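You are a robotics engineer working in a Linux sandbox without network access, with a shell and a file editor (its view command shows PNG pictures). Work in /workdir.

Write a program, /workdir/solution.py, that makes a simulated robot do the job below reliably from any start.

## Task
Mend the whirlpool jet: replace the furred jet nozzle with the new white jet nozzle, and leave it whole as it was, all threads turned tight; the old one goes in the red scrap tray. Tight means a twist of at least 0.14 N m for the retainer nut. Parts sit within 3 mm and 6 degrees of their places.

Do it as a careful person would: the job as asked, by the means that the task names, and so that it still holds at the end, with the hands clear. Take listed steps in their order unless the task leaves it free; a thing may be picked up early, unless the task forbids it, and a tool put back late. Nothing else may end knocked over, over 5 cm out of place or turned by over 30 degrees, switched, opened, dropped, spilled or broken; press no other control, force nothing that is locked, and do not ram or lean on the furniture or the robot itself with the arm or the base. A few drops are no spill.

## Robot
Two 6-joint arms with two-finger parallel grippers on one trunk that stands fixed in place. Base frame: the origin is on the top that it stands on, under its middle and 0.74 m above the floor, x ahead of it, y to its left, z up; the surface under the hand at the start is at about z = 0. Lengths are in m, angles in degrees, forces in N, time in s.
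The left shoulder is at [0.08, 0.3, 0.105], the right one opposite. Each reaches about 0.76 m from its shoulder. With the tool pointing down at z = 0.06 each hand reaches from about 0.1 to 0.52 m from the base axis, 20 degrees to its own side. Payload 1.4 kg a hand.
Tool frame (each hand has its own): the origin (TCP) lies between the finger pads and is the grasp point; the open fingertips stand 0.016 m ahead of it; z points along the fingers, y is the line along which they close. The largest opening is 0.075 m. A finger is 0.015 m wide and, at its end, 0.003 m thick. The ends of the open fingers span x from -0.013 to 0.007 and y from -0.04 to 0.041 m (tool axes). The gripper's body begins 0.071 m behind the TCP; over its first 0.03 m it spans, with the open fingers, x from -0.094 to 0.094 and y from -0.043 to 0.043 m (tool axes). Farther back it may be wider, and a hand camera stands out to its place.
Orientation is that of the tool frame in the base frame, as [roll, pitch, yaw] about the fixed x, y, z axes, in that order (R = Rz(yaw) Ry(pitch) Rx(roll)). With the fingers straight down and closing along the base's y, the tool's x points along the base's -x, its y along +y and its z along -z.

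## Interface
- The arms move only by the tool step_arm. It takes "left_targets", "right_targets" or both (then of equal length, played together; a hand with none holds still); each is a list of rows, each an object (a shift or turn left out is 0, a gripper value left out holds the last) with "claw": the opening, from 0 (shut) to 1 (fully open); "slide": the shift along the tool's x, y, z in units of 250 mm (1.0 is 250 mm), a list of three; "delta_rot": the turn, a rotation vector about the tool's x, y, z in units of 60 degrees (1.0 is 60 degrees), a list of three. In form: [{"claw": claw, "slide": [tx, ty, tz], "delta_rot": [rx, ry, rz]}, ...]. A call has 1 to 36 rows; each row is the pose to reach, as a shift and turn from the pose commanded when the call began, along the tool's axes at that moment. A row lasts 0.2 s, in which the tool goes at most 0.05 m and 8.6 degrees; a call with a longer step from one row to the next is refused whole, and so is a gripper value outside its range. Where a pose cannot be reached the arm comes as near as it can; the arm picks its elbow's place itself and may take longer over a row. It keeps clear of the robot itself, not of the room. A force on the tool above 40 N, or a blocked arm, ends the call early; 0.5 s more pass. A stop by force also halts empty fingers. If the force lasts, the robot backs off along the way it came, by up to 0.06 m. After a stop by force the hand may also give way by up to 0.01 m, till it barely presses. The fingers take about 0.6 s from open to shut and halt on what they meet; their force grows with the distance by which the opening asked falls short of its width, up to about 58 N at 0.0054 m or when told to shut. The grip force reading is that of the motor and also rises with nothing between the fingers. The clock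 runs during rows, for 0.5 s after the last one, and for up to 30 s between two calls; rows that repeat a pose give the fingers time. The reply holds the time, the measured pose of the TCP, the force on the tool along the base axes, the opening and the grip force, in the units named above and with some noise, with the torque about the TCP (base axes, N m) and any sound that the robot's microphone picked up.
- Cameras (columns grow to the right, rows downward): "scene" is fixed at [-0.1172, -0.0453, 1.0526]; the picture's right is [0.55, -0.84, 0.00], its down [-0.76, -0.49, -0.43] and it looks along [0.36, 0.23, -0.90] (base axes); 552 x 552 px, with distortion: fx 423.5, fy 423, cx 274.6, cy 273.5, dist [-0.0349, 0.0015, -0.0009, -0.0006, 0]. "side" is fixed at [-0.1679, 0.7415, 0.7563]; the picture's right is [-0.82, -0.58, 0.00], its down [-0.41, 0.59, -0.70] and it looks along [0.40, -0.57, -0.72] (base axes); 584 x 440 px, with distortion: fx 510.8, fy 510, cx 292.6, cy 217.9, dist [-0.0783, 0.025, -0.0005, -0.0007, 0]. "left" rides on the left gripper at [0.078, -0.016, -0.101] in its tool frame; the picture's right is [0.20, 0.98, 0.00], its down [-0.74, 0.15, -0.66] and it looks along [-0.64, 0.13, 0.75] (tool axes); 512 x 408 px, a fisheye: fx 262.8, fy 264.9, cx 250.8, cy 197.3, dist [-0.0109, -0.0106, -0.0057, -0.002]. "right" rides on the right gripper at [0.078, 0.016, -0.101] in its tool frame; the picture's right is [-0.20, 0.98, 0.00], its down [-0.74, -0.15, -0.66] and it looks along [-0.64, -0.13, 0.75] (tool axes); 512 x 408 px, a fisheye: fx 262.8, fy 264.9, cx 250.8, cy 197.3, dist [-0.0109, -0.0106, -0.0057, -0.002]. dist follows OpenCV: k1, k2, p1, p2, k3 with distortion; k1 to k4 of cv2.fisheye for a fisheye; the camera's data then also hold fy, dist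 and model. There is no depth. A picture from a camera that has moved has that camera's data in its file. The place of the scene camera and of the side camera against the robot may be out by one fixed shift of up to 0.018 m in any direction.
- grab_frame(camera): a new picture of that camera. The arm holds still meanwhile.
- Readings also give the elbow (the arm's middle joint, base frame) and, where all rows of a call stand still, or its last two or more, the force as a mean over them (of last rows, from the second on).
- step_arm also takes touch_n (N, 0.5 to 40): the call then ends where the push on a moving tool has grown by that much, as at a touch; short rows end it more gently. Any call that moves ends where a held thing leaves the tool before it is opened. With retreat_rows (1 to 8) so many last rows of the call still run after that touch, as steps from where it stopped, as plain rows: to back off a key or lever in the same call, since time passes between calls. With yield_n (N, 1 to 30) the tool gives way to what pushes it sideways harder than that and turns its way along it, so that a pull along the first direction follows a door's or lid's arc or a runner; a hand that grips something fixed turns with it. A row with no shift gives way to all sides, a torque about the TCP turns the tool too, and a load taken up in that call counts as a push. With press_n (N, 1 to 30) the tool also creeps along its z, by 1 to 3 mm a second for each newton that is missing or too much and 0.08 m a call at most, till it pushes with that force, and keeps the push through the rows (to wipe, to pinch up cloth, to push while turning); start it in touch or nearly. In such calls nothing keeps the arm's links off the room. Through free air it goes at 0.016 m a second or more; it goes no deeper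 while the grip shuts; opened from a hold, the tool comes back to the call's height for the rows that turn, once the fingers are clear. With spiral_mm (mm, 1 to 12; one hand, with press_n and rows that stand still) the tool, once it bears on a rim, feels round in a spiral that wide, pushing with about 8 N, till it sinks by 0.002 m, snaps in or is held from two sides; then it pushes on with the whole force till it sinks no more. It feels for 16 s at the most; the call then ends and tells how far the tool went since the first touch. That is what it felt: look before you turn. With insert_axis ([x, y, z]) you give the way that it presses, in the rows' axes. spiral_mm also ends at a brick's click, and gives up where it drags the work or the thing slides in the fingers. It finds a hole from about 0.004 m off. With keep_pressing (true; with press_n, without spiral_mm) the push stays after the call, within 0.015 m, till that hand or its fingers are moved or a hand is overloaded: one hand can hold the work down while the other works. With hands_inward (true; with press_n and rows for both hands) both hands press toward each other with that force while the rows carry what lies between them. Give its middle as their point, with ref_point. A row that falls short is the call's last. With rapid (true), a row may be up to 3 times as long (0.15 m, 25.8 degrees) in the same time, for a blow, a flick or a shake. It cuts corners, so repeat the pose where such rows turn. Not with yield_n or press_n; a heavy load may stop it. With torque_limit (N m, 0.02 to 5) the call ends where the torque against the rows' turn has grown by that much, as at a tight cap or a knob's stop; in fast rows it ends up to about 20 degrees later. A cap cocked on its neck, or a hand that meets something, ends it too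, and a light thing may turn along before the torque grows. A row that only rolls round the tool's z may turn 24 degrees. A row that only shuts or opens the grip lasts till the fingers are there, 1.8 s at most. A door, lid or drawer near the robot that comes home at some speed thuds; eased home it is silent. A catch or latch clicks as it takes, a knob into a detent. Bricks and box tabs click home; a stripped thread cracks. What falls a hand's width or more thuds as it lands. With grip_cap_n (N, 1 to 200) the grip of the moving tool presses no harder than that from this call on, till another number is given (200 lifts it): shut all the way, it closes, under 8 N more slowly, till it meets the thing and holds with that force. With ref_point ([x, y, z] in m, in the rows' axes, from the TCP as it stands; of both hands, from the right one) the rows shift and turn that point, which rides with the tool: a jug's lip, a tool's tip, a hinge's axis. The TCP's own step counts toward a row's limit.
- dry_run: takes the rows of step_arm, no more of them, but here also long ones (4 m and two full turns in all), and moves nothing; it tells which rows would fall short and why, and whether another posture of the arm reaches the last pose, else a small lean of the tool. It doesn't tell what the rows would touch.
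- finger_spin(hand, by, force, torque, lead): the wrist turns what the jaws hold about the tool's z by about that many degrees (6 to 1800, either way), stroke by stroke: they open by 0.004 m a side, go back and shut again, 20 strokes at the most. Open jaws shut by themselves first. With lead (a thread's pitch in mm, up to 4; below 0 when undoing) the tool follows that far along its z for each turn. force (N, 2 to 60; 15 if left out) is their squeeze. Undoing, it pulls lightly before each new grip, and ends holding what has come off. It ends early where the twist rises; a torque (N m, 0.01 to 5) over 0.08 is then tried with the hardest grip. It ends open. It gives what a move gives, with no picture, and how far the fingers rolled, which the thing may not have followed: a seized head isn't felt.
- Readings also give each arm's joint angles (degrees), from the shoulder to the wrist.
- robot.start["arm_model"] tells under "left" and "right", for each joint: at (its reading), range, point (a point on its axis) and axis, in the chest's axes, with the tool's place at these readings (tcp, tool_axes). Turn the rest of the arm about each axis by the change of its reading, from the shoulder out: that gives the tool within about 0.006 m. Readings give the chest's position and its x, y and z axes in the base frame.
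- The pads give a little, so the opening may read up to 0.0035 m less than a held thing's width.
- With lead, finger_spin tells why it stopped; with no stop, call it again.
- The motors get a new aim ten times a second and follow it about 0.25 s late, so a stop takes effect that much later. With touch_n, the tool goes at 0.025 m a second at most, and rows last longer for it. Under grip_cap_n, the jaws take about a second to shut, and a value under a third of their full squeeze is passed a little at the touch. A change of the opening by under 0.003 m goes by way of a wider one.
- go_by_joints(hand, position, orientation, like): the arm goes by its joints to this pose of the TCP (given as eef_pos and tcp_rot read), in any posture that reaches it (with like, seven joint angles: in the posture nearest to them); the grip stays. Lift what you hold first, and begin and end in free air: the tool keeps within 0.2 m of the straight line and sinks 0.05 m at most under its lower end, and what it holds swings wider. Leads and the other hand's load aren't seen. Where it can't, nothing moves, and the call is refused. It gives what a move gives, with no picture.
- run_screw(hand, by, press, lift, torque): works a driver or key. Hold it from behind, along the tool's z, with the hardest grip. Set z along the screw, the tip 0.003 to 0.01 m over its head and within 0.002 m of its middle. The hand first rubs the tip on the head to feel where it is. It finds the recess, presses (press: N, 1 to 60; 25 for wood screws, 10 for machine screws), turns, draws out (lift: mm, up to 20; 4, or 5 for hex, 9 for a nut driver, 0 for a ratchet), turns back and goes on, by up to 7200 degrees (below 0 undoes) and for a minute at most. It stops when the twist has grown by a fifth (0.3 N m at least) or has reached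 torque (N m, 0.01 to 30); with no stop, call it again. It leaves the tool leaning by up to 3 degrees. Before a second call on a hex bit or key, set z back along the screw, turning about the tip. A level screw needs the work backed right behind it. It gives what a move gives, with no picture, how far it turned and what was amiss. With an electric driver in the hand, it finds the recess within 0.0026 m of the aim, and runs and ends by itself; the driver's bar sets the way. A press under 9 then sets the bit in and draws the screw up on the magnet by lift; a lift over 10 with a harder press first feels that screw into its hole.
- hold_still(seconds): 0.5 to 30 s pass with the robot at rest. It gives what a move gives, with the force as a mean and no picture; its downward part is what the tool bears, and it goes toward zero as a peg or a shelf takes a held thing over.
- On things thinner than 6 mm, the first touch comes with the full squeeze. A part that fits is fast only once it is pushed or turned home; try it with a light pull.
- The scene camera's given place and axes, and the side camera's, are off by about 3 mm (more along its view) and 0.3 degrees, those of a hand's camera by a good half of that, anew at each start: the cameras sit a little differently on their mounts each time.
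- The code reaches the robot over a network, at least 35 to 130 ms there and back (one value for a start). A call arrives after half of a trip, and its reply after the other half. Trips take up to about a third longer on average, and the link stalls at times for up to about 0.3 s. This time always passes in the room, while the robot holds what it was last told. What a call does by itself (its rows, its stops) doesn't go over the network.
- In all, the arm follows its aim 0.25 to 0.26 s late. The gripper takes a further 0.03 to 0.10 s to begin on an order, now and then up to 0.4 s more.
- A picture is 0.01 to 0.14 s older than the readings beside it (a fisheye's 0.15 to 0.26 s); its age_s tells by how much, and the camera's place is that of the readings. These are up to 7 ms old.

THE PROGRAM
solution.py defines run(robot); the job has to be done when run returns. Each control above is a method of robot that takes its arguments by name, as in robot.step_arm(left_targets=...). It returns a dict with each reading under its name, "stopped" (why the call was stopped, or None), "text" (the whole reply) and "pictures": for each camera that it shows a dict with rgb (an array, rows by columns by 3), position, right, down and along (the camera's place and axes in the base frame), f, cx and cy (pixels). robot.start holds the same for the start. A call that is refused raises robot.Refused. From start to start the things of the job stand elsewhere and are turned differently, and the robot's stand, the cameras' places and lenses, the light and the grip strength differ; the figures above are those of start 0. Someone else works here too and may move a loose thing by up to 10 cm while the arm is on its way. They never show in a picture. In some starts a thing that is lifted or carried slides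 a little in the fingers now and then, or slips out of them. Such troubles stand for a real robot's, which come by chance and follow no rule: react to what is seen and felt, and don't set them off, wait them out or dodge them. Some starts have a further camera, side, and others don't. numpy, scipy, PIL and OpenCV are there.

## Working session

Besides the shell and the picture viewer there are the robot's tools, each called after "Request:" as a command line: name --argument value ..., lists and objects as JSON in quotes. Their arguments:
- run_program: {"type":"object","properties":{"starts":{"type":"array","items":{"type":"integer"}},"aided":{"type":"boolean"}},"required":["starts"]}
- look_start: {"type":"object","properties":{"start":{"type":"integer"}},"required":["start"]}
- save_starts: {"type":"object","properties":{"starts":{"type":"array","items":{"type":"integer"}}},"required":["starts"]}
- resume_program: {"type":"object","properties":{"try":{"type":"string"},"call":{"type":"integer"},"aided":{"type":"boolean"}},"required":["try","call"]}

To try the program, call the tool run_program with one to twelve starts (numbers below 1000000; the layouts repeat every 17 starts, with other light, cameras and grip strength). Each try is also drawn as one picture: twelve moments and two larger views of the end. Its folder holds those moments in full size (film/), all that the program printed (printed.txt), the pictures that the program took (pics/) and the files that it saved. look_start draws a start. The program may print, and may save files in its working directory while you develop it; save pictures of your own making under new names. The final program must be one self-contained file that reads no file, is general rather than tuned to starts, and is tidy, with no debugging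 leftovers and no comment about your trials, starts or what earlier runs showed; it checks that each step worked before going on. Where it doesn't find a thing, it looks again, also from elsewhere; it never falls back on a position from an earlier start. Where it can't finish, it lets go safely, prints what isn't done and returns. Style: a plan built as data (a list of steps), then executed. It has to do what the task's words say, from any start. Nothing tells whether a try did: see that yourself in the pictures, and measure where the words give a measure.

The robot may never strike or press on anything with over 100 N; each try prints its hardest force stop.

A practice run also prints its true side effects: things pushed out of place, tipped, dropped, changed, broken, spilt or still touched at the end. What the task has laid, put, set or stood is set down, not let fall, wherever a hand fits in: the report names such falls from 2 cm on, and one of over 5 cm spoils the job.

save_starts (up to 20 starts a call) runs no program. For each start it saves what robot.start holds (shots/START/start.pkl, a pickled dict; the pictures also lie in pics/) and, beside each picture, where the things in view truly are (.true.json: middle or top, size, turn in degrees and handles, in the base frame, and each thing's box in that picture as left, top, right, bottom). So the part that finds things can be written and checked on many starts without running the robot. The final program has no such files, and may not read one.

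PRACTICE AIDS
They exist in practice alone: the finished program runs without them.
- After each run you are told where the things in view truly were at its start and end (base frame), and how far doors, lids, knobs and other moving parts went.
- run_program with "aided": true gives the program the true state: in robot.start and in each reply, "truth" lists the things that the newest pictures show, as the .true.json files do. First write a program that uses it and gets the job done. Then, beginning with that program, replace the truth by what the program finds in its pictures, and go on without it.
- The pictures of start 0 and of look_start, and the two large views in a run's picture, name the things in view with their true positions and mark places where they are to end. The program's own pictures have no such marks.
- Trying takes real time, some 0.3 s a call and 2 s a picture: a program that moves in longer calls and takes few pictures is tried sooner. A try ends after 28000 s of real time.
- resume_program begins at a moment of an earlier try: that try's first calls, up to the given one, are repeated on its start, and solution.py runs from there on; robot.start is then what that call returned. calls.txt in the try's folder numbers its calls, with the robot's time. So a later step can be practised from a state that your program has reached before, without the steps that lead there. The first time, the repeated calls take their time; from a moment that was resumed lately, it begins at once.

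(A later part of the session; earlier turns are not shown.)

```bash
cd /workdir && cat dev/x_tilt.py && cat dev/mk.sh && cat src/p1_base.py
```

```text
def _rubA(self, goal, above):
    for n,radius in enumerate(np.arange(1.5, 5) * MM):
        path = [shifted(goal, point) for point in circle(radius, above - 3.5 * MM, 12)[0]]
        self.expect(self.arm.through(path, free=False))
        if self.arm.pose[2, 3] - goal[2, 3] < above - 2 * MM:
            return n+1
    return 0
def _rubB(self, goal, above, press=3.5, r0=1.0):
    for loop in range(8):
        radius = (r0 + 0.15 * loop) * MM
        points = np.roll(circle(radius, above - press * MM, 12)[0], -1, 0) - radius * X
        self.expect(self.arm.through([shifted(goal, turn(135 * loop * Z) @ point) for point in points], free=False))
        if self.arm.pose[2, 3] - goal[2, 3] < above - 2 * MM:
            return loop+1
    return 0
_ins=Job.insert
def _insert(self, part, yaw, entry, depth, slack):
    if len(REC.calls)<263 : return _ins(self, part, yaw, entry, depth, slack)
    self.bring(part, yaw)
    rng=np.random.default_rng(1)
    for k in range(8):
        off=turn(rng.uniform(0,360)*Z)@X*rng.uniform(0.3,1.5)*MM
        for name,f in (('A',_rubA),('B',_rubB),('C',lambda s,g,a:_rubB(s,g,a,5.5,1.0))):
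            self.line_up(entry + 3 * MM, yaw)
            goal=self.on_jet(depth, yaw) @ inverse(self.in_hand)
            d=turn(rng.uniform(0,360)*Z)@X*2.8*MM
            top=(entry-depth) if part==RING else (BOSS_HEIGHT-depth)
            self.expect(self.arm.line(shifted(goal,d+(entry-depth+2*MM)*Z),3*MM))
            above=self.lower(shifted(goal,d+(top-3*MM)*Z),3*MM)+top-3*MM
            if above<top-2*MM: print('XP',part.name,name,'in at once %.1f'%((above-top)*1000)); continue
            print('XP',part.name,name,'off',off[:2]*1000,'above %.1f'%((above-top)*1000),'loops',f(self,shifted(goal,off),above))
            if len(REC.calls)>=len(REC.past): return _after(self)
    raise RuntimeError('done')
Job.insert=_insert

def _tw():
    return [(np.round(np.array(t['centre'])*1000),t['tilt']) for t in REC.calls[-1][2]['truth'] if t['name']=='white jet nozzle']
def _lean(self,view,part):
    fits=[]
    for tilt in (20,40,60):
        for b in range(0,360,20):
            pivot=self.on_jet(part.seat+part.ball[1],b)@frame(np.zeros(3),turn(tilt*Y))@frame(-part.ball[1]*Z)
            pose,share=view.fit(part.outline,pivot,np.array([1,1,1,4,4,1.]))
            fits.append((round(share,2),tilt,b,round(angle_between(pose[:3,2],Z)),round(heading(pose[:3,2]))))
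    print('XP lean',sorted(fits)[::-1][:5])
def _pinch(self,part,yaw):
    arm=self.arm
    arm.opening=66*MM
    self.travel(self.on_jet(part.seat+part.height-part.grasp+14*MM,yaw)@grip_pose(part))
    view=self.look(); self.see_jet(view); _lean(self,view,part)
    self.expect(arm.line(self.on_jet(part.seat-9*MM,yaw)@grip_pose(part),6*MM))
    for opening,low in ((56,-7),(48,-4),(40,-1),(30,0)):
        arm.opening=opening*MM
        self.expect(arm.line(self.on_jet(part.seat+low*MM,yaw)@grip_pose(part),6*MM,free=False,grip_cap_n=10))
        print('XP  ',opening,_tw())
    arm.set_fingers(0.0,5,grip_cap_n=10); print('XP shut',arm.width,_tw())
    arm.set_fingers(50*MM); self.rise(25*MM); print('XP pinch',yaw,_tw())
def _after(self):
    self.back_off(); self.put_aside(NUT)
    self.travel(self.on_jet(0.07)@grip_pose(WHITE))
    print('XP sits',self.sits(WHITE),_tw())
    for yaw in (45,-45,90,0):
        _pinch(self,WHITE,yaw)
    print('XP sits',self.sits(WHITE),_tw())
    raise RuntimeError('done')
#!/bin/bash
# usage: [SRC=dir] mk.sh "[('019_start29',339),...]"|None [extra files]
r=${1:-None}; shift; cd /workdir/dev; { cat ${SRC:-../src}/p*.py "$@"; cat trace.py; echo "RESUME=$r"; cat harness.py; } > ../solution.py; python3 -m py_compile ../solution.py
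"""Mend the whirlpool jet: swap the furred nozzle for the white one and rebuild the jet.

Lengths are in metres and angles in degrees. A pose is a 4 x 4 matrix in the base frame.
"""
import copy
import re
from contextlib import suppress
from dataclasses import dataclass
from functools import cached_property
from itertools import chain

import cv2
import numpy as np
from scipy.ndimage import map_coordinates
from scipy.optimize import least_squares
from scipy.spatial.transform import Rotation

X, Y, Z = np.eye(3)
MM = 0.001


class Trouble(Exception):
    """A step did not work out."""


# ---------------------------------------------------------------- geometry

def turn(vector):
    return cv2.Rodrigues(np.radians(np.asarray(vector, float)))[0]


def turn_of(rotation):
    return Rotation.from_matrix(rotation[:3, :3]).as_rotvec(degrees=True)


def frame(origin=(0, 0, 0), rotation=np.eye(3)):
    pose = np.eye(4)
    pose[:3, :3], pose[:3, 3] = rotation, origin
    return pose


def inverse(pose):
    return frame(-pose[:3, :3].T @ pose[:3, 3], pose[:3, :3].T)


def apply(pose, points):
    return np.asarray(points) @ pose[:3, :3].T + pose[:3, 3]


def shifted(pose, shift):
    return frame(pose[:3, 3] + shift, pose[:3, :3])


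def difference(pose, other):
    """Shift (mm) and turn (degrees) that lead from one pose to the other."""
    return np.r_[(other[:3, 3] - pose[:3, 3]) / MM, turn_of(other[:3, :3] @ pose[:3, :3].T)]


def length(vector):
    return np.linalg.norm(vector, axis=-1)


def unit(vector):
    return vector / (length(vector)[..., None] + 1e-12)


def angle_between(a, b):
    return np.degrees(np.arccos(np.clip(unit(a) @ unit(b), -1, 1)))


def heading(vector):
    return np.degrees(np.arctan2(vector[1], vector[0]))


def wrapped(angle, period=360):
    return (angle + period / 2) % period - period / 2


def ramp(values, zero, one):
    return np.clip((values - zero) / (one - zero), 0, 1)


def aligning(a, b):
    """The smallest rotation that takes direction a to direction b."""
    axis = np.cross(a, b)
    return turn(unit(axis if length(axis) > 1e-9 else np.cross(a, [0.6, 0.8, 0])) * angle_between(a, b))


def downward(yaw):
    """Tool orientation with the fingers straight down and the wrist toward the given heading."""
    return turn(yaw * Z) @ np.diag([-1.0, 1.0, -1.0])


def span(reach, step):
    count = int(round(reach / step))
    return np.arange(-count, count + 1) * step


def grid(*axes):
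    return np.stack(np.meshgrid(*axes, indexing='ij'), -1).reshape(-1, len(axes))


def batches(rows, size):
    """The rows in even pieces of at most that size."""
    return np.array_split(rows, max(1, -(-len(rows) // size)))


def patch(middle, reach, step):
    """Level places round a point."""
    offsets = grid(span(reach, step), span(reach, step), [0.0])
    return middle + offsets[length(offsets) <= reach + 1e-9]


def circle(radius, height, count):
    """Points and tangents of a level circle."""
    angles = np.linspace(0, 2 * np.pi, count, endpoint=False)
    out = np.c_[np.cos(angles), np.sin(angles), np.zeros(count)]
    return radius * out + height * Z, np.cross(Z, out)


def polyline(corners, step):
    """Points and tangents along straight edges, short of their corners."""
    pieces = []
    for a, b in zip(corners[:-1], corners[1:]):
        count = max(1, int(length(b - a) / step))
        pieces.append((a + np.outer((np.arange(count) + 0.5) / count, b - a), np.tile(unit(b - a), (count, 1))))
    return joined(pieces)


def joined(pieces):
    return tuple(np.vstack(column) for column in zip(*pieces))


def rectangle(half, height):
    return np.array([[sx * half[0], sy * half[1], height] for sx, sy in [(-1, -1), (1, -1), (1, 1), (-1, 1), (-1, -1)]])
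```

```bash
cd /workdir && cat src/p4_arm.py src/p5_job.py
```

```text
# ---------------------------------------------------------------- the arm

FINGER = millimetres((15.5, -6.5, 7, 3), (-8, -25, 8, 6.5), (-40, -66, 11, 22), (-62, -86, 11, 26))  # z, x, x, thickness
FINGER_EDGE = np.array(millimetres((7, 6.3, -7.7), (7, 2.3, 14.8), (6, 0, 15), (-6.2, 0, 14.5), (-28, 0, -15)))
PALM = millimetres((-94, 11), (-45, 45), (-100, -66))
WRIST = millimetres((-89, 1), (-45, 45), (-240, -100))
BALL = np.vstack([circle(1, 0, 12)[0], circle(0.7, 0.7, 6)[0], circle(0.7, -0.7, 6)[0], Z, -Z])
PAD = 10 * MM           # the pads hold a part this far ahead of the TCP
FULL_OPENING = 75 * MM
OUT_OF_REACH = 'the arm cannot reach there'


def finger_pieces(opening):
    """The convex pieces of both fingers, as points on their surface."""
    pieces = []
    for side in (-1, 1):
        for near, far in zip(FINGER[:-1], FINGER[1:]):
            pieces.append(np.array([[x, side * (opening / 2 + y), z]
                                    for z, back, front, thickness in np.linspace(near, far, 5)
                                    for x in np.linspace(back, front, 4) for y in (0, thickness)]))
    return pieces


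def finger_outline(opening):
    return joined([polyline((FINGER_EDGE + opening / 2 * Y) * [1, side, 1], 1.5 * MM) for side in (-1, 1)])


def box_points(box):
    return grid(*[np.linspace(low, high, 5) for low, high in box])


class Chain:
    """Kinematics of the six joints of one arm."""

    JOINTS = [0, 1, 3, 4, 5, 6]

    def __init__(self, start, hand):
        model, chest = start['arm_model'][hand], np.array(start['chest position'])
        self.home, self.limits, self.points, self.axes = (
            np.array(model[key], float)[self.JOINTS] for key in ('at', 'range', 'point', 'axis'))
        self.points, self.axes = self.points + chest, unit(self.axes)
        self.tool = frame(model['tcp'] + chest, Rotation.from_matrix(np.array(model['tool_axes']).T).as_matrix())
        self.base = self.points[0] * [1, 1, 0]

    def links(self, joints):
        """The tool's pose, and a point and the direction of each joint's axis."""
        pose, points, axes = np.eye(4), [], []
        for point, axis, angle in zip(self.points, self.axes, joints - self.home):
            points.append(apply(pose, point))
            axes.append(pose[:3, :3] @ axis)
            rotation = turn(axis * angle)
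            pose = pose @ frame(point - rotation @ point, rotation)
        return pose @ self.tool, np.array(points), np.array(axes)

    def pose(self, joints):
        return self.links(joints)[0]

    def corrected(self, offsets, lift):
        """The chain with its joints so far off their readings; where it starts, the tool's place is read rightly."""
        other = copy.copy(self)
        other.home = self.home - offsets
        shift = self.tool[:3, 3] + lift * Z - other.pose(self.home)[:3, 3]
        other.points, other.tool, other.base = self.points + shift, shifted(self.tool, shift), self.base + shift * [1, 1, 0]
        return other

    def solve(self, goal, near=None):
        if near is None:
            near = self.home.copy()
            near[0] += self.axes[0, 2] * wrapped(heading(goal[:3, 3] - self.base) - heading(self.tool[:3, 3] - self.base))
        joints = np.array(near, float)
        for _ in range(50):
            pose, points, axes = self.links(joints)
            jacobian = np.r_[np.cross(axes, pose[:3, 3] - points).T, axes.T]
            miss = difference(pose, goal) * np.repeat([MM, np.pi / 180], 3)
            step = np.degrees(np.linalg.solve(jacobian.T @ jacobian + 1e-6 * np.eye(6), jacobian.T @ miss))
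            joints += step / max(1, abs(step).max() / 20)
            if abs(step).max() < 1e-3:
                break
        return joints


class Arm:
    """One arm: its moves, with the joints' friction and the errors of their readings allowed for."""

    FRICTION = np.array([0.18, 0.8, 0.88, 0.38, 0.6, 0.6])     # by about so much a joint stays short of its aim
    SLOWNESS = np.array([0, 0, 0, 0.8, 0.8, 0.8])               # by so many rows the wrist trails the other joints
    FINEST = np.array([0.09, 0.15, 0.08, 0.3, 0.35, 0.6])        # smaller corrections of a joint are not tried
    REST = 4                                                    # rows that the joints need to come to rest
    LIMIT_MARGIN = 2.5
    MOST_ROWS = 24

    def __init__(self, robot, hand):
        self.robot, self.hand = robot, hand
        self.chain = Chain(robot.start, hand)   # as the robot reckons it
        self.actual = self.chain                # as the hand's camera shows it
        self.base = self.chain.base
        self.joints = self.chain.home
        self.friction, self.sag = self.FRICTION.copy(), np.zeros(6)
        self.sounds = []
        self.read(robot.start)
        self.aim = self.joints.copy()
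        self.opening = FULL_OPENING
        self.mount = self.given_mount = inverse(self.pose) @ View.given_pose(robot.start['pictures'][hand])

    def read(self, reply):
        self.reply = reply
        rotation = Rotation.from_euler('xyz', reply[self.hand + '_tcp_rot'], degrees=True).as_matrix()
        self.joints = self.chain.solve(frame(reply[self.hand + '_eef_pos'], rotation), self.joints)
        self.width = reply[self.hand + '_grip_width']
        self.sounds += [reply['heard']] if reply.get('heard') else []

    @property
    def pose(self):
        return self.actual.pose(self.joints)

    @property
    def twist(self):
        return self.reply[self.hand + '_torque'][2]

    def bearing(self, place):
        return heading(place - self.actual.base)

    def leeway(self, joints):
        """How far the joints are from the nearest of their stops."""
        low, high = self.chain.limits.T
        return np.minimum(joints - low, high - joints).min()

    def within_reach(self, pose):
        joints = self.actual.solve(pose)
        return self.leeway(joints) > self.LIMIT_MARGIN and abs(difference(self.actual.pose(joints), pose)).max() < 0.5

    def eased(self, pose):
        """The pose, leaned as far as it takes to keep the wrist off its stop."""
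        for _ in range(6):
            joints = self.actual.solve(pose)
            excess = joints[3] - (self.chain.limits[3, 1] - self.LIMIT_MARGIN - 0.5)
            if excess < 0.1:
                break
            axis = self.actual.links(joints)[2][3]
            pose = frame(pose[:3, 3], turn(-0.7 * excess * axis) @ pose[:3, :3])
        return pose

    def rows(self, path):
        """A path of the joints as rows for the robot; the turns run on past half a turn."""
        back, rows, last = inverse(self.chain.pose(self.aim)), [], np.zeros(3)
        for joints in path:
            step = back @ self.chain.pose(joints)
            ways = np.array([turn_of(step), turn_of(step) - 360 * unit(turn_of(step))])
            last = ways[length(ways - last).argmin()]
            rows.append({'claw': self.opening / FULL_OPENING, 'slide': (step[:3, 3] / 0.25).tolist(),
                         'delta_rot': (last / 60).tolist()})
        return rows

    def falls_short(self, path):
        """The last row of this path of the joints that the robot would not reach; 0 if it reaches all."""
        text = self.robot.dry_run(**{self.hand + '_targets': self.rows(path)})['text']
        short = re.search(r'fall short: row ([\d, ]+)', text)
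        return max(map(int, re.findall(r'\d+', short[1]))) if short else 0

    def keeps_off_itself(self, *poses):
        """Can the arm go from each of these poses to the next without meeting the robot?"""
        stations = [self.actual.solve(pose) for pose in poses]
        path = [stations[0]] + [joints for a, b in zip(stations[:-1], stations[1:]) for joints in np.linspace(a, b, 7)[1:]]
        lead_in = np.linspace(self.aim, stations[0], 5)[1:-1]
        return self.falls_short([*lead_in, *path]) <= len(lead_in)

    def can_take(self, pose, rise, margin):
        """Can the tool take this pose, coming down from so far above, and stray from it toward the robot by a margin?"""
        above = self.eased(shifted(pose, rise * Z))
        astray = [shifted(pose, margin * (unit((middle - pose[:3, 3]) * [1, 1, 0]) - Z)) for middle in (0, self.base)]
        return self.within_reach(pose) and self.within_reach(above) and self.keeps_off_itself(above, pose, *astray)

    def play(self, path, **options):
        """Aim the joints along a path. Returns why the robot stopped early, if it did."""
        fine = [self.aim]
        for joints in path:
            step = difference(self.chain.pose(fine[-1]), self.chain.pose(joints))
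            fine += list(np.linspace(fine[-1], joints, 2 + int(max(length(step[:3]) / 45, length(step[3:]) / 8.2)))[1:])
        for piece in batches(fine[1:], self.MOST_ROWS):
            self.read(self.robot.step_arm(**{self.hand + '_targets': self.rows(piece)}, **options))
            stopped = self.reply['stopped'] or ('out of reach' in self.reply['text'] and OUT_OF_REACH)
            if stopped:
                self.aim = self.joints.copy()
                return stopped
            self.aim = piece[-1]
        return None

    def follow(self, path, free=True, **options):
        """Take the joints along a path, each aimed ahead by what holds it back; slowly where the robot itself is close."""
        if self.leeway(path[-1]) < 0:
            return OUT_OF_REACH
        before, (low, high) = self.joints, self.chain.limits.T
        for slowdown, ahead in ((1, True), (4, True), (4, False)):
            steps = np.repeat(np.diff([before, *path], axis=0), slowdown, axis=0) / slowdown
            sides = np.sign(steps) * (abs(steps) * len(steps) > self.FINEST)
            aims = before + np.cumsum(steps, axis=0) + ahead * (sides * self.friction + self.sag)
            aims = np.clip([*(aims + ahead * steps * self.SLOWNESS), aims[-1]], low + 1.5, high - 1.5)
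            if not self.falls_short(aims[np.linspace(0, len(steps), min(len(aims), 36)).astype(int)]):
                break
        else:
            return OUT_OF_REACH
        stopped = self.play([*aims, *[aims[-1]] * (self.REST - 1)], **options)
        if free and ahead and not stopped:
            self.learn_friction(sides[-1], (self.joints - before) * sides[-1])
        return stopped

    def learn_friction(self, sides, ways):
        """Joints that have moved freely show how far they stay short of their aims."""
        error = (self.aim - self.joints - sides * self.friction - self.sag) * (sides != 0)
        astray = (abs(error) > 0.7) & (ways > 0.2)
        slight = np.clip(error, -0.4, 0.4) * (~astray & (ways < 3))
        sag = self.sag + 0.25 * slight
        self.sag = np.clip(sag, -0.8, 0.8)
        self.aim = self.aim - error * astray - (sag - self.sag)
        self.friction = np.clip(self.friction + 0.12 * slight * sides, 0.5 * self.FRICTION, 1.6 * self.FRICTION)

    def through(self, poses, **options):
        """Take the tool through these poses. A wrist joint that would hardly move stays, and the others make up for it."""
        path = [self.joints]
        for pose in poses:
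            path.append(self.actual.solve(pose, path[-1]))
        drift = np.array(path[1:]) - self.joints
        idle = (abs(drift).max(0) < self.FINEST) & (np.arange(6) >= 3)
        levers = self.levers()
        drift[:, :3] += np.linalg.solve(levers[:, :3], levers[:, idle] @ drift[:, idle].T).T
        return self.follow(self.joints + drift * ~idle, **options)

    def levers(self):
        """How far the tool goes for one degree of each joint."""
        pose, points, axes = self.actual.links(self.joints)
        return np.radians(np.cross(axes, pose[:3, 3] - points).T)

    def line(self, goal, pace=25 * MM, **options):
        """Go straight to a pose, by pace in each row."""
        now = self.pose
        way = difference(now, goal)
        count = 1 + int(max(length(way[:3]) * MM / pace, length(way[3:]) / 7))
        return self.through([frame(now[:3, 3] + share * way[:3] * MM, turn(share * way[3:]) @ now[:3, :3])
                             for share in np.arange(1, count + 1) / count], **options)

    def swing(self, goal, pace):
        """Go to a pose with all joints turning evenly."""
        target, way = self.actual.solve(goal), difference(self.pose, goal)
        count = 1 + int(max(length(way[:3]) * MM / pace, abs(target - self.joints).max() / 7, length(way[3:]) / 7))
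        return self.follow(np.linspace(self.joints, target, count + 1)[1:])

    def settle(self, goal, tolerance, tries=3):
        """Correct the tool's pose till it is that close to the goal; its height counts less."""
        for _ in range(tries):
            miss = difference(self.pose, goal)
            if length(miss[:3] * [1, 1, 0.5]) * MM < tolerance and length(miss[3:5]) < 0.8:
                break
            self.through([goal])

    def relax(self):
        """Stop pushing on what the hand touches."""
        self.play([self.joints + self.sag] * 2)

    def set_fingers(self, opening, rows=3, **options):
        self.opening = opening
        self.play([self.aim] * rows, **options)

    def surface(self, opening):
        """Points on the hand, in the tool's frame."""
        camera = self.mount[:3, 3] + box_points([(-16 * MM, 16 * MM)] * 3)[::4]
        stalk = np.linspace(self.mount[:3, 3], [0, 0, -0.11], 5)
        return np.vstack([*finger_pieces(opening), box_points(PALM), box_points(WRIST), camera, stalk])

    def motor(self, pose):
        """Points on the wrist's motor, which stands out from the hand away from the arm's base."""
        wrist = apply(pose, np.mean(WRIST, axis=1))
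        outward = unit((wrist - self.base) * [1, 1, 0])
        return np.vstack([wrist + reach * outward + 35 * MM * BALL for reach in (55 * MM, 100 * MM)])

    def look(self):
        """A picture of the hand's camera, with the hand masked."""
        picture = self.robot.grab_frame(camera=self.hand)['pictures'][self.hand]
        self.joints = self.chain.solve(View.given_pose(picture) @ inverse(self.given_mount), self.joints)
        view, pose = View(picture, self.pose @ self.mount), self.pose
        for piece in [*finger_pieces(self.width), box_points(PALM), box_points(WRIST)]:
            view.hide(apply(pose, piece), 4)
        return view

    def hide_in(self, view):
        """Mask this arm in a picture of a fixed camera."""
        pose, points, _ = self.chain.links(self.chain.solve(self.pose, self.joints))
        knuckles = [self.base, *points[1:4], apply(pose, np.mean(WRIST, axis=1))]
        for a, b in zip(knuckles[:-1], knuckles[1:]):
            view.hide(np.vstack([a + 45 * MM * BALL, b + 45 * MM * BALL]), 1)
        view.hide(apply(pose, self.surface(self.width)), 2)
        view.hide(self.motor(pose), 1)

    def find_fingers(self, view):
        """How far the fingers show from where the camera's mount puts them, in the tool's frame; None if unclear."""
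        bare = View(view.lens, self.mount)
        outline = finger_outline(FULL_OPENING)
< truncated lines 299-308 >
SURVEY_HEIGHT = 0.16
ELBOW_ROOM = 0.19           # this far from its base the arm can turn its hand any way
REACH = 0.52
YAWS = np.arange(-120, 121, 10)
FOOT_HALF, FOOT_TOP = np.array([36, 100]) * MM, 8 * MM      # the plate on which an arm stands
BENCH = grid(np.arange(0.0, 0.52, 4 * MM), np.arange(-0.6, 0.6, 4 * MM), [0.0])


class Workplace:
    """The robot at the bench: what it knows of the things there, and how it looks and moves among them."""

    def __init__(self, robot):
        self.robot = robot
        self.arms = [Arm(robot, hand) for hand in ('left', 'right')]
        self.scene_shift = np.zeros(3)      # how far the scene camera is from its given place
        self.overview = []                  # the pictures from which the table is mapped
        self.table = Table([])
        self.walls = []
        self.jet = None                     # the middle of the plate's top, as last seen
        self.level_jet = None               # the same, over all the survey's views
        self.tray = None
        self.fitted = [FURRED, NUT, RING]   # the parts on the jet
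        self.places = {}                    # the poses of the loose parts
        self.held = None
        self.in_hand = None                 # the held part's pose in the tool's frame
        self.as_gripped = None              # the same when the fingers shut
        self.failed_grips = []              # poses of the tool in which it did not get hold of a loose part

    # ---- obstacles

    def stack(self):
        middle = self.jet[:3, 3]
        return [Block.round(middle, BOSS_RADIUS, PLATE_TOP + BOSS_HEIGHT)] + [
            Block.round(middle, part.radius, PLATE_TOP + part.seat + part.height) for part in self.fitted]

    def things(self, without=()):
        """What is known to stand on the table."""
        blocks = [Block(frame(arm.base), FOOT_HALF, FOOT_TOP) for arm in self.arms]
        if self.jet is not None:
            blocks += [Block(self.jet, PLATE_HALF, PLATE_TOP), Block(self.jet, BOARD_HALF, BOARD_TOP), *self.stack()]
        if self.tray is not None and 'tray' not in without:
            blocks.append(Block(self.tray, TRAY_HALF, TRAY_RIM))
        for part, pose in self.places.items():
            if part not in without:
                hull = apply(pose, part.hull)
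                blocks.append(Block.round(hull.mean(0), length((hull - hull.mean(0))[:, :2]).max(), hull[:, 2].max()))
        return blocks

    def blocks(self, without=()):
        mast = [Block.round(np.zeros(3), 30 * MM, 1.0), Block.round(np.zeros(3), 52 * MM, 50 * MM)]
        shoulders = [Block.round(arm.base, 45 * MM, 0.05 if 'shoulders' in without else 0.2) for arm in self.arms]
        return self.things(without) + mast + shoulders + self.walls

    def map_table(self):
        self.table = Table([self.without_things(view) for view in self.overview])

    def map_wall(self):
        """Beyond the table's side there may be a wall."""
        side = self.table.side(self.arm.base[1])
        self.walls = [Block(frame((side + np.sign(side)) * Y), np.ones(2), 1.0)]

    def body(self, opening=None):
        """Points on the hand and on what it holds, in the tool's frame."""
        points = self.arm.surface(self.arm.width if opening is None else opening)
        return points if self.held is None else np.vstack([points, apply(self.in_hand, self.held.hull[::3])])

    def room(self, tools, body, without=()):
        """For each pose of the tool, the least distance from the hand to an obstacle; what is unknown counts less."""
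        points = np.array([np.vstack([apply(tool, body), self.arm.motor(tool)]) for tool in tools])
        known = np.min([block.distance(points).min(-1) for block in self.blocks(without)], axis=0)
        unknown = self.table.distance(points).min(-1)
        return np.minimum(known, np.where(unknown < 0, 0.3 * unknown, unknown) + 3 * MM)

    def in_sight(self, eye, part, pose):
        """The share of the part that no other thing hides from the eye."""
        marks = apply(pose, part.hull[::5]) + 2 * MM * Z
        rays = marks[:, None] + np.linspace(0.04, 0.7, 24)[:, None] * (eye - marks)[:, None]
        return np.mean(np.min([block.distance(rays).min(-1) for block in self.things([part, 'tray'])], axis=0) > 0)

    # ---- moving

    def choose(self, tools, merits, body, without=(), rise=0.0):
        """Which of these poses of the tool is best, counting the room round the hand there and on its way up?"""
        room = np.min([self.room([shifted(tool, lift * Z) for tool in tools], body, without)
                       for lift in np.linspace(0, rise, 1 + int(rise / (25 * MM)))], axis=0)
        merits = merits + np.minimum(room, ROOMY) + 2 * np.minimum(room - 4 * MM, 0)
        options = [(index, margin) for index in np.flatnonzero(room > CRAMPED) for margin in (12 * MM, 6 * MM, 0)]
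        for index, margin in sorted(options, key=lambda option: -merits[option[0]] - option[1]):
            if self.arm.can_take(tools[index], rise, margin):
                return index
        raise Trouble('the hand has no room there')

    def travel(self, goal, pace=25 * MM):
        """Up as far as needed, across, and down to a pose."""
        arm = self.arm
        goal = arm.eased(goal)
        stations = self.route([arm.pose, goal])
        if not arm.keeps_off_itself(*stations):
            stations = self.route([arm.pose, self.outward(arm.pose), self.outward(goal), goal])
        if stations[0][2, 3] - arm.pose[2, 3] > 3 * MM:
            self.expect(arm.line(stations[0], pace))
        for station in stations[1:]:
            self.expect(arm.swing(station, pace))
        if stations[-1][2, 3] - goal[2, 3] > 3 * MM:
            self.expect(arm.line(goal, pace))

    def outward(self, pose):
        """The pose moved away from the arm's base and the mast to where the hand can turn freely."""
        for middle in (np.zeros(3), self.arm.base):
            away = (pose[:3, 3] - middle) * [1, 1, 0]
            pose = shifted(pose, max(0, ELBOW_ROOM - length(away)) * unit(away))
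        return pose

    def route(self, poses):
        """The poses raised to the least common height at which the way between them is clear."""
        arm, body, routes = self.arm, self.body(), []
        lowest = max(pose[2, 3] for pose in poses)
        for height in np.arange(lowest, max(lowest + MM, 0.25), 8 * MM):
            stations = [arm.eased(shifted(pose, (height - pose[2, 3]) * Z)) for pose in poses]
            joints = [arm.actual.solve(pose) for pose in stations]
            tools = [arm.actual.pose(step) for a, b in zip(joints[:-1], joints[1:]) for step in np.linspace(a, b, 16)]
            over_table = min(apply(tool, body)[:, 2].min() for tool in tools)
            room = min(self.room(tools, body, ['shoulders']).min(), over_table - 32 * MM, 10 * MM)
            routes.append((room - 0.02 * height, stations))
            if room >= 10 * MM:
                break
        return max(routes, key=lambda route: route[0])[1]

    def expect(self, stopped):
        """Check that a move ran to its end and that nothing was lost on the way."""
        if self.held is not None and self.arm.width < self.held.width - 6 * MM:
            part, self.held = self.held, None
            if part not in self.fitted:
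                self.places[part] = frame((self.arm.pose @ self.in_hand)[:3, 3] * [1, 1, 0])
            raise Trouble(f'the {part.name} slipped out of the fingers')
        if stopped:
            raise Trouble(stopped)

    def rise(self, height, pace=12 * MM):
        self.expect(self.arm.line(self.arm.eased(shifted(self.arm.pose, height * Z)), pace))

    # ---- looking

    def look(self):
        """A picture of the hand's camera in which the hand and what it holds are masked."""
        view = self.arm.look()
        if self.held is not None:
            self.see_held(view)
            view.hide(apply(self.arm.pose @ self.in_hand, self.held.hull), 4)
        return view

    def look_at(self, place, heights, part=WHITE, near=None):
        """Take the hand's camera to where it would show a part at this place, if it can with the tool turned as in near."""
        arm = self.arm
        near = arm.pose if near is None else near
        tools = [frame(place * [1, 1, 0] + height * Z, downward(arm.bearing(place) + yaw)) @ frame(back * X)
                 for yaw in YAWS[::2] for back in (0, -30 * MM, 35 * MM) for height in heights]
        merits = np.array([0.03 * self.in_sight(apply(tool, arm.mount[:3, 3]), part, frame(place)) - 0.05 * tool[2, 3]
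                           - 5e-5 * length(difference(tool, near)[3:]) - 0.05 * length(tool[:2, 3] - place[:2])
                           for tool in tools])
        if self.held is None:
            arm.opening = FULL_OPENING
        tools = [arm.eased(tool) for tool in tools]
        self.travel(tools[self.choose(tools, merits, self.body(arm.opening or None))])
        return self.look()

    def look_about(self, start):
        """Pairs of pictures, the hand's and the scene camera's, that cover the table outward from a place."""
        places = patch(start * [1, 1, 0], 2 * REACH, 0.14)
        reach = length(places - self.arm.base)
        places = places[(reach > 0.1) & (reach < REACH - 0.05) & (places[:, 0] > 0.03)
                        & (self.table.read(self.table.to_beyond, places) > 0)]
        for place in sorted(places, key=lambda place: length(place - start))[:12]:
            with suppress(Trouble):
                yield [self.look_at(place, (0.13, 0.16)), self.look_from_above()]

    def look_from_above(self, pictures=None):
        picture = (pictures or self.robot.grab_frame(camera='scene')['pictures'])['scene']
        view = View(picture, shifted(View.given_pose(picture), self.scene_shift))
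        for arm in self.arms:
            arm.hide_in(view)
        return view

    def without_things(self, view, without=()):
        masked = view.copy()
        for block in self.things(without):
            masked.hide(block.hull, 2)
        return masked

    def see_held(self, view):
        """The held part may have slid or pivoted between the pads: take a new pose where that fits clearly better."""
        def fit(angle):
            pivot = frame(PAD * Z, turn(angle * Y)) @ frame(-PAD * Z)
            guess = self.arm.pose @ pivot @ self.as_gripped @ frame(-6 * MM * Z)
            return fit_part(view, self.held, guess, (5 * MM, MM, 12 * MM), (3, 0.6, 4, 0.6, 1.5))

        _, unchanged = view.fit(self.held.outline, self.arm.pose @ self.in_hand, np.full(6, 0.01), reaches=[1.5])
        (pose, share), least = fit(0), max(0.45, unchanged + 0.1)
        if max(share, unchanged) < 0.45:
            (pose, share), least = best_of(map(fit, (-10, 10, -20, 20, -30, 30))), 0.65
        if share > least:
            self.in_hand = inverse(self.arm.pose) @ pose

    def see_jet(self, view):
        """Take the jet's pose from a picture of the hand's camera, if it shows clearly there."""
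        masked = view.copy()
        for block in self.stack():
            masked.hide(block.hull)
        pose, share = fit_plate(masked, self.jet)
        if share < 0.7:
            again = find_plate(masked, self.jet[:3, 3]) if self.level_jet is None else fit_plate(masked, self.level_jet)
            pose, share = best_of([(pose, share), again])
        clear = share > 0.55 and (self.level_jet is None or abs(difference(pose, self.level_jet)).max() < 6)
        if clear:
            self.jet = pose
        return clear

    def on_jet(self, height, yaw=0.0, jet=None):
        """A frame on the jet's axis, at this height over the plate and turned by yaw from the arm's bearing."""
        jet = self.jet if jet is None else jet
        return frame(apply(jet, height * Z), aligning(Z, jet[:3, 2]) @ turn((self.arm.bearing(jet[:3, 3]) + yaw) * Z))

    def see_fitted(self, view, part):
        """How far (mm) the part stands above its seat, how far off the axis (mm) and how tilted; None if not there."""
        seat = self.on_jet(part.seat)
        pose, share = fit_part(view, part, shifted(seat, 3 * MM * Z), (3 * MM, 3 * MM, 6 * MM), (1, 1, 4, 1.5, 1.5))
        miss = inverse(seat) @ pose
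        sight = apply(inverse(seat), view.eye) - miss[:3, 3]
        foot = miss[:3, 3] - sight * (miss[:2, 3] @ sight[:2]) / (sight[:2] @ sight[:2])
        return (foot[2] / MM, length(foot[:2]) / MM, angle_between(miss[:3, 2], Z)) if share > 0.4 else None

    def see_tray(self, views):
        pose, score = best_of(find_rectangle(view, view.red, TRAY_HALF, 0.7 * TRAY_RIM, BENCH) for view in views)
        if score > 0.6:
            self.tray = pose
        return score > 0.6

    def possible(self, part, places):
        """Those of the places at which the part can stand: on the table and not inside another thing."""
        aside = np.min([block.distance(places + 10 * MM * Z) for block in self.blocks([part, 'tray'])], axis=0)
        return places[np.minimum(aside, self.table.read(self.table.to_beyond, places)) > 0.2 * part.radius]

    def likely_places(self, part, views):
        """Places where the part may stand, the likeliest first."""
        places = self.possible(part, patch(self.arm.base, REACH, 2.5 * MM))
        sightings, maps = [], []
        for view in views:
            view = self.without_things(view, [part, 'tray'])
            near = view.overlooks(places)
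            scores = np.zeros(len(places))
            scores[near] = part_scores(view.copy(), part, np.eye(3), places[near])
            maps.append((view, scores))
            sightings += peaks(places, scores, 0.3)
        merits = []
        for place in sightings:
            close = length(places - place) < 12 * MM
            votes = [scores[close].max() for view, scores in maps
                     if view.sees(place + part.hull).mean() > 0.8 and view.overlooks(place)]
            merits.append((sum(votes) + 0.35) / (len(votes) + 1))
        ranked = []
        for index in np.argsort(-np.array(merits)):
            if merits[index] > 0.35 and all(length(sightings[index] - place) > 25 * MM for place in ranked):
                ranked.append(sightings[index])
        return ranked

    def see_loose(self, view, part, reach):
        """Find the part within reach of its last known place."""
        guess = self.places[part]
        if self.in_sight(view.eye, part, guess) < 1:
            view = view.copy()
            view.hide(Block(self.jet, PLATE_HALF, PLATE_TOP).hull, 2)
        places = self.possible(part, patch(guess[:3, 3], reach, 1.5 * MM))
        for place in peaks(places, part_scores(view, part, guess[:3, :3], places, 2), 0.2):
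            pose, share = fit_part(view, part, frame(place, guess[:3, :3]), (3 * MM,) * 3, (4, 4, 2.5, 1, 1))
            if share > 0.5:
                self.places[part] = frame(pose[:3, 3], guess[:3, :3])
                return True
        return False
```

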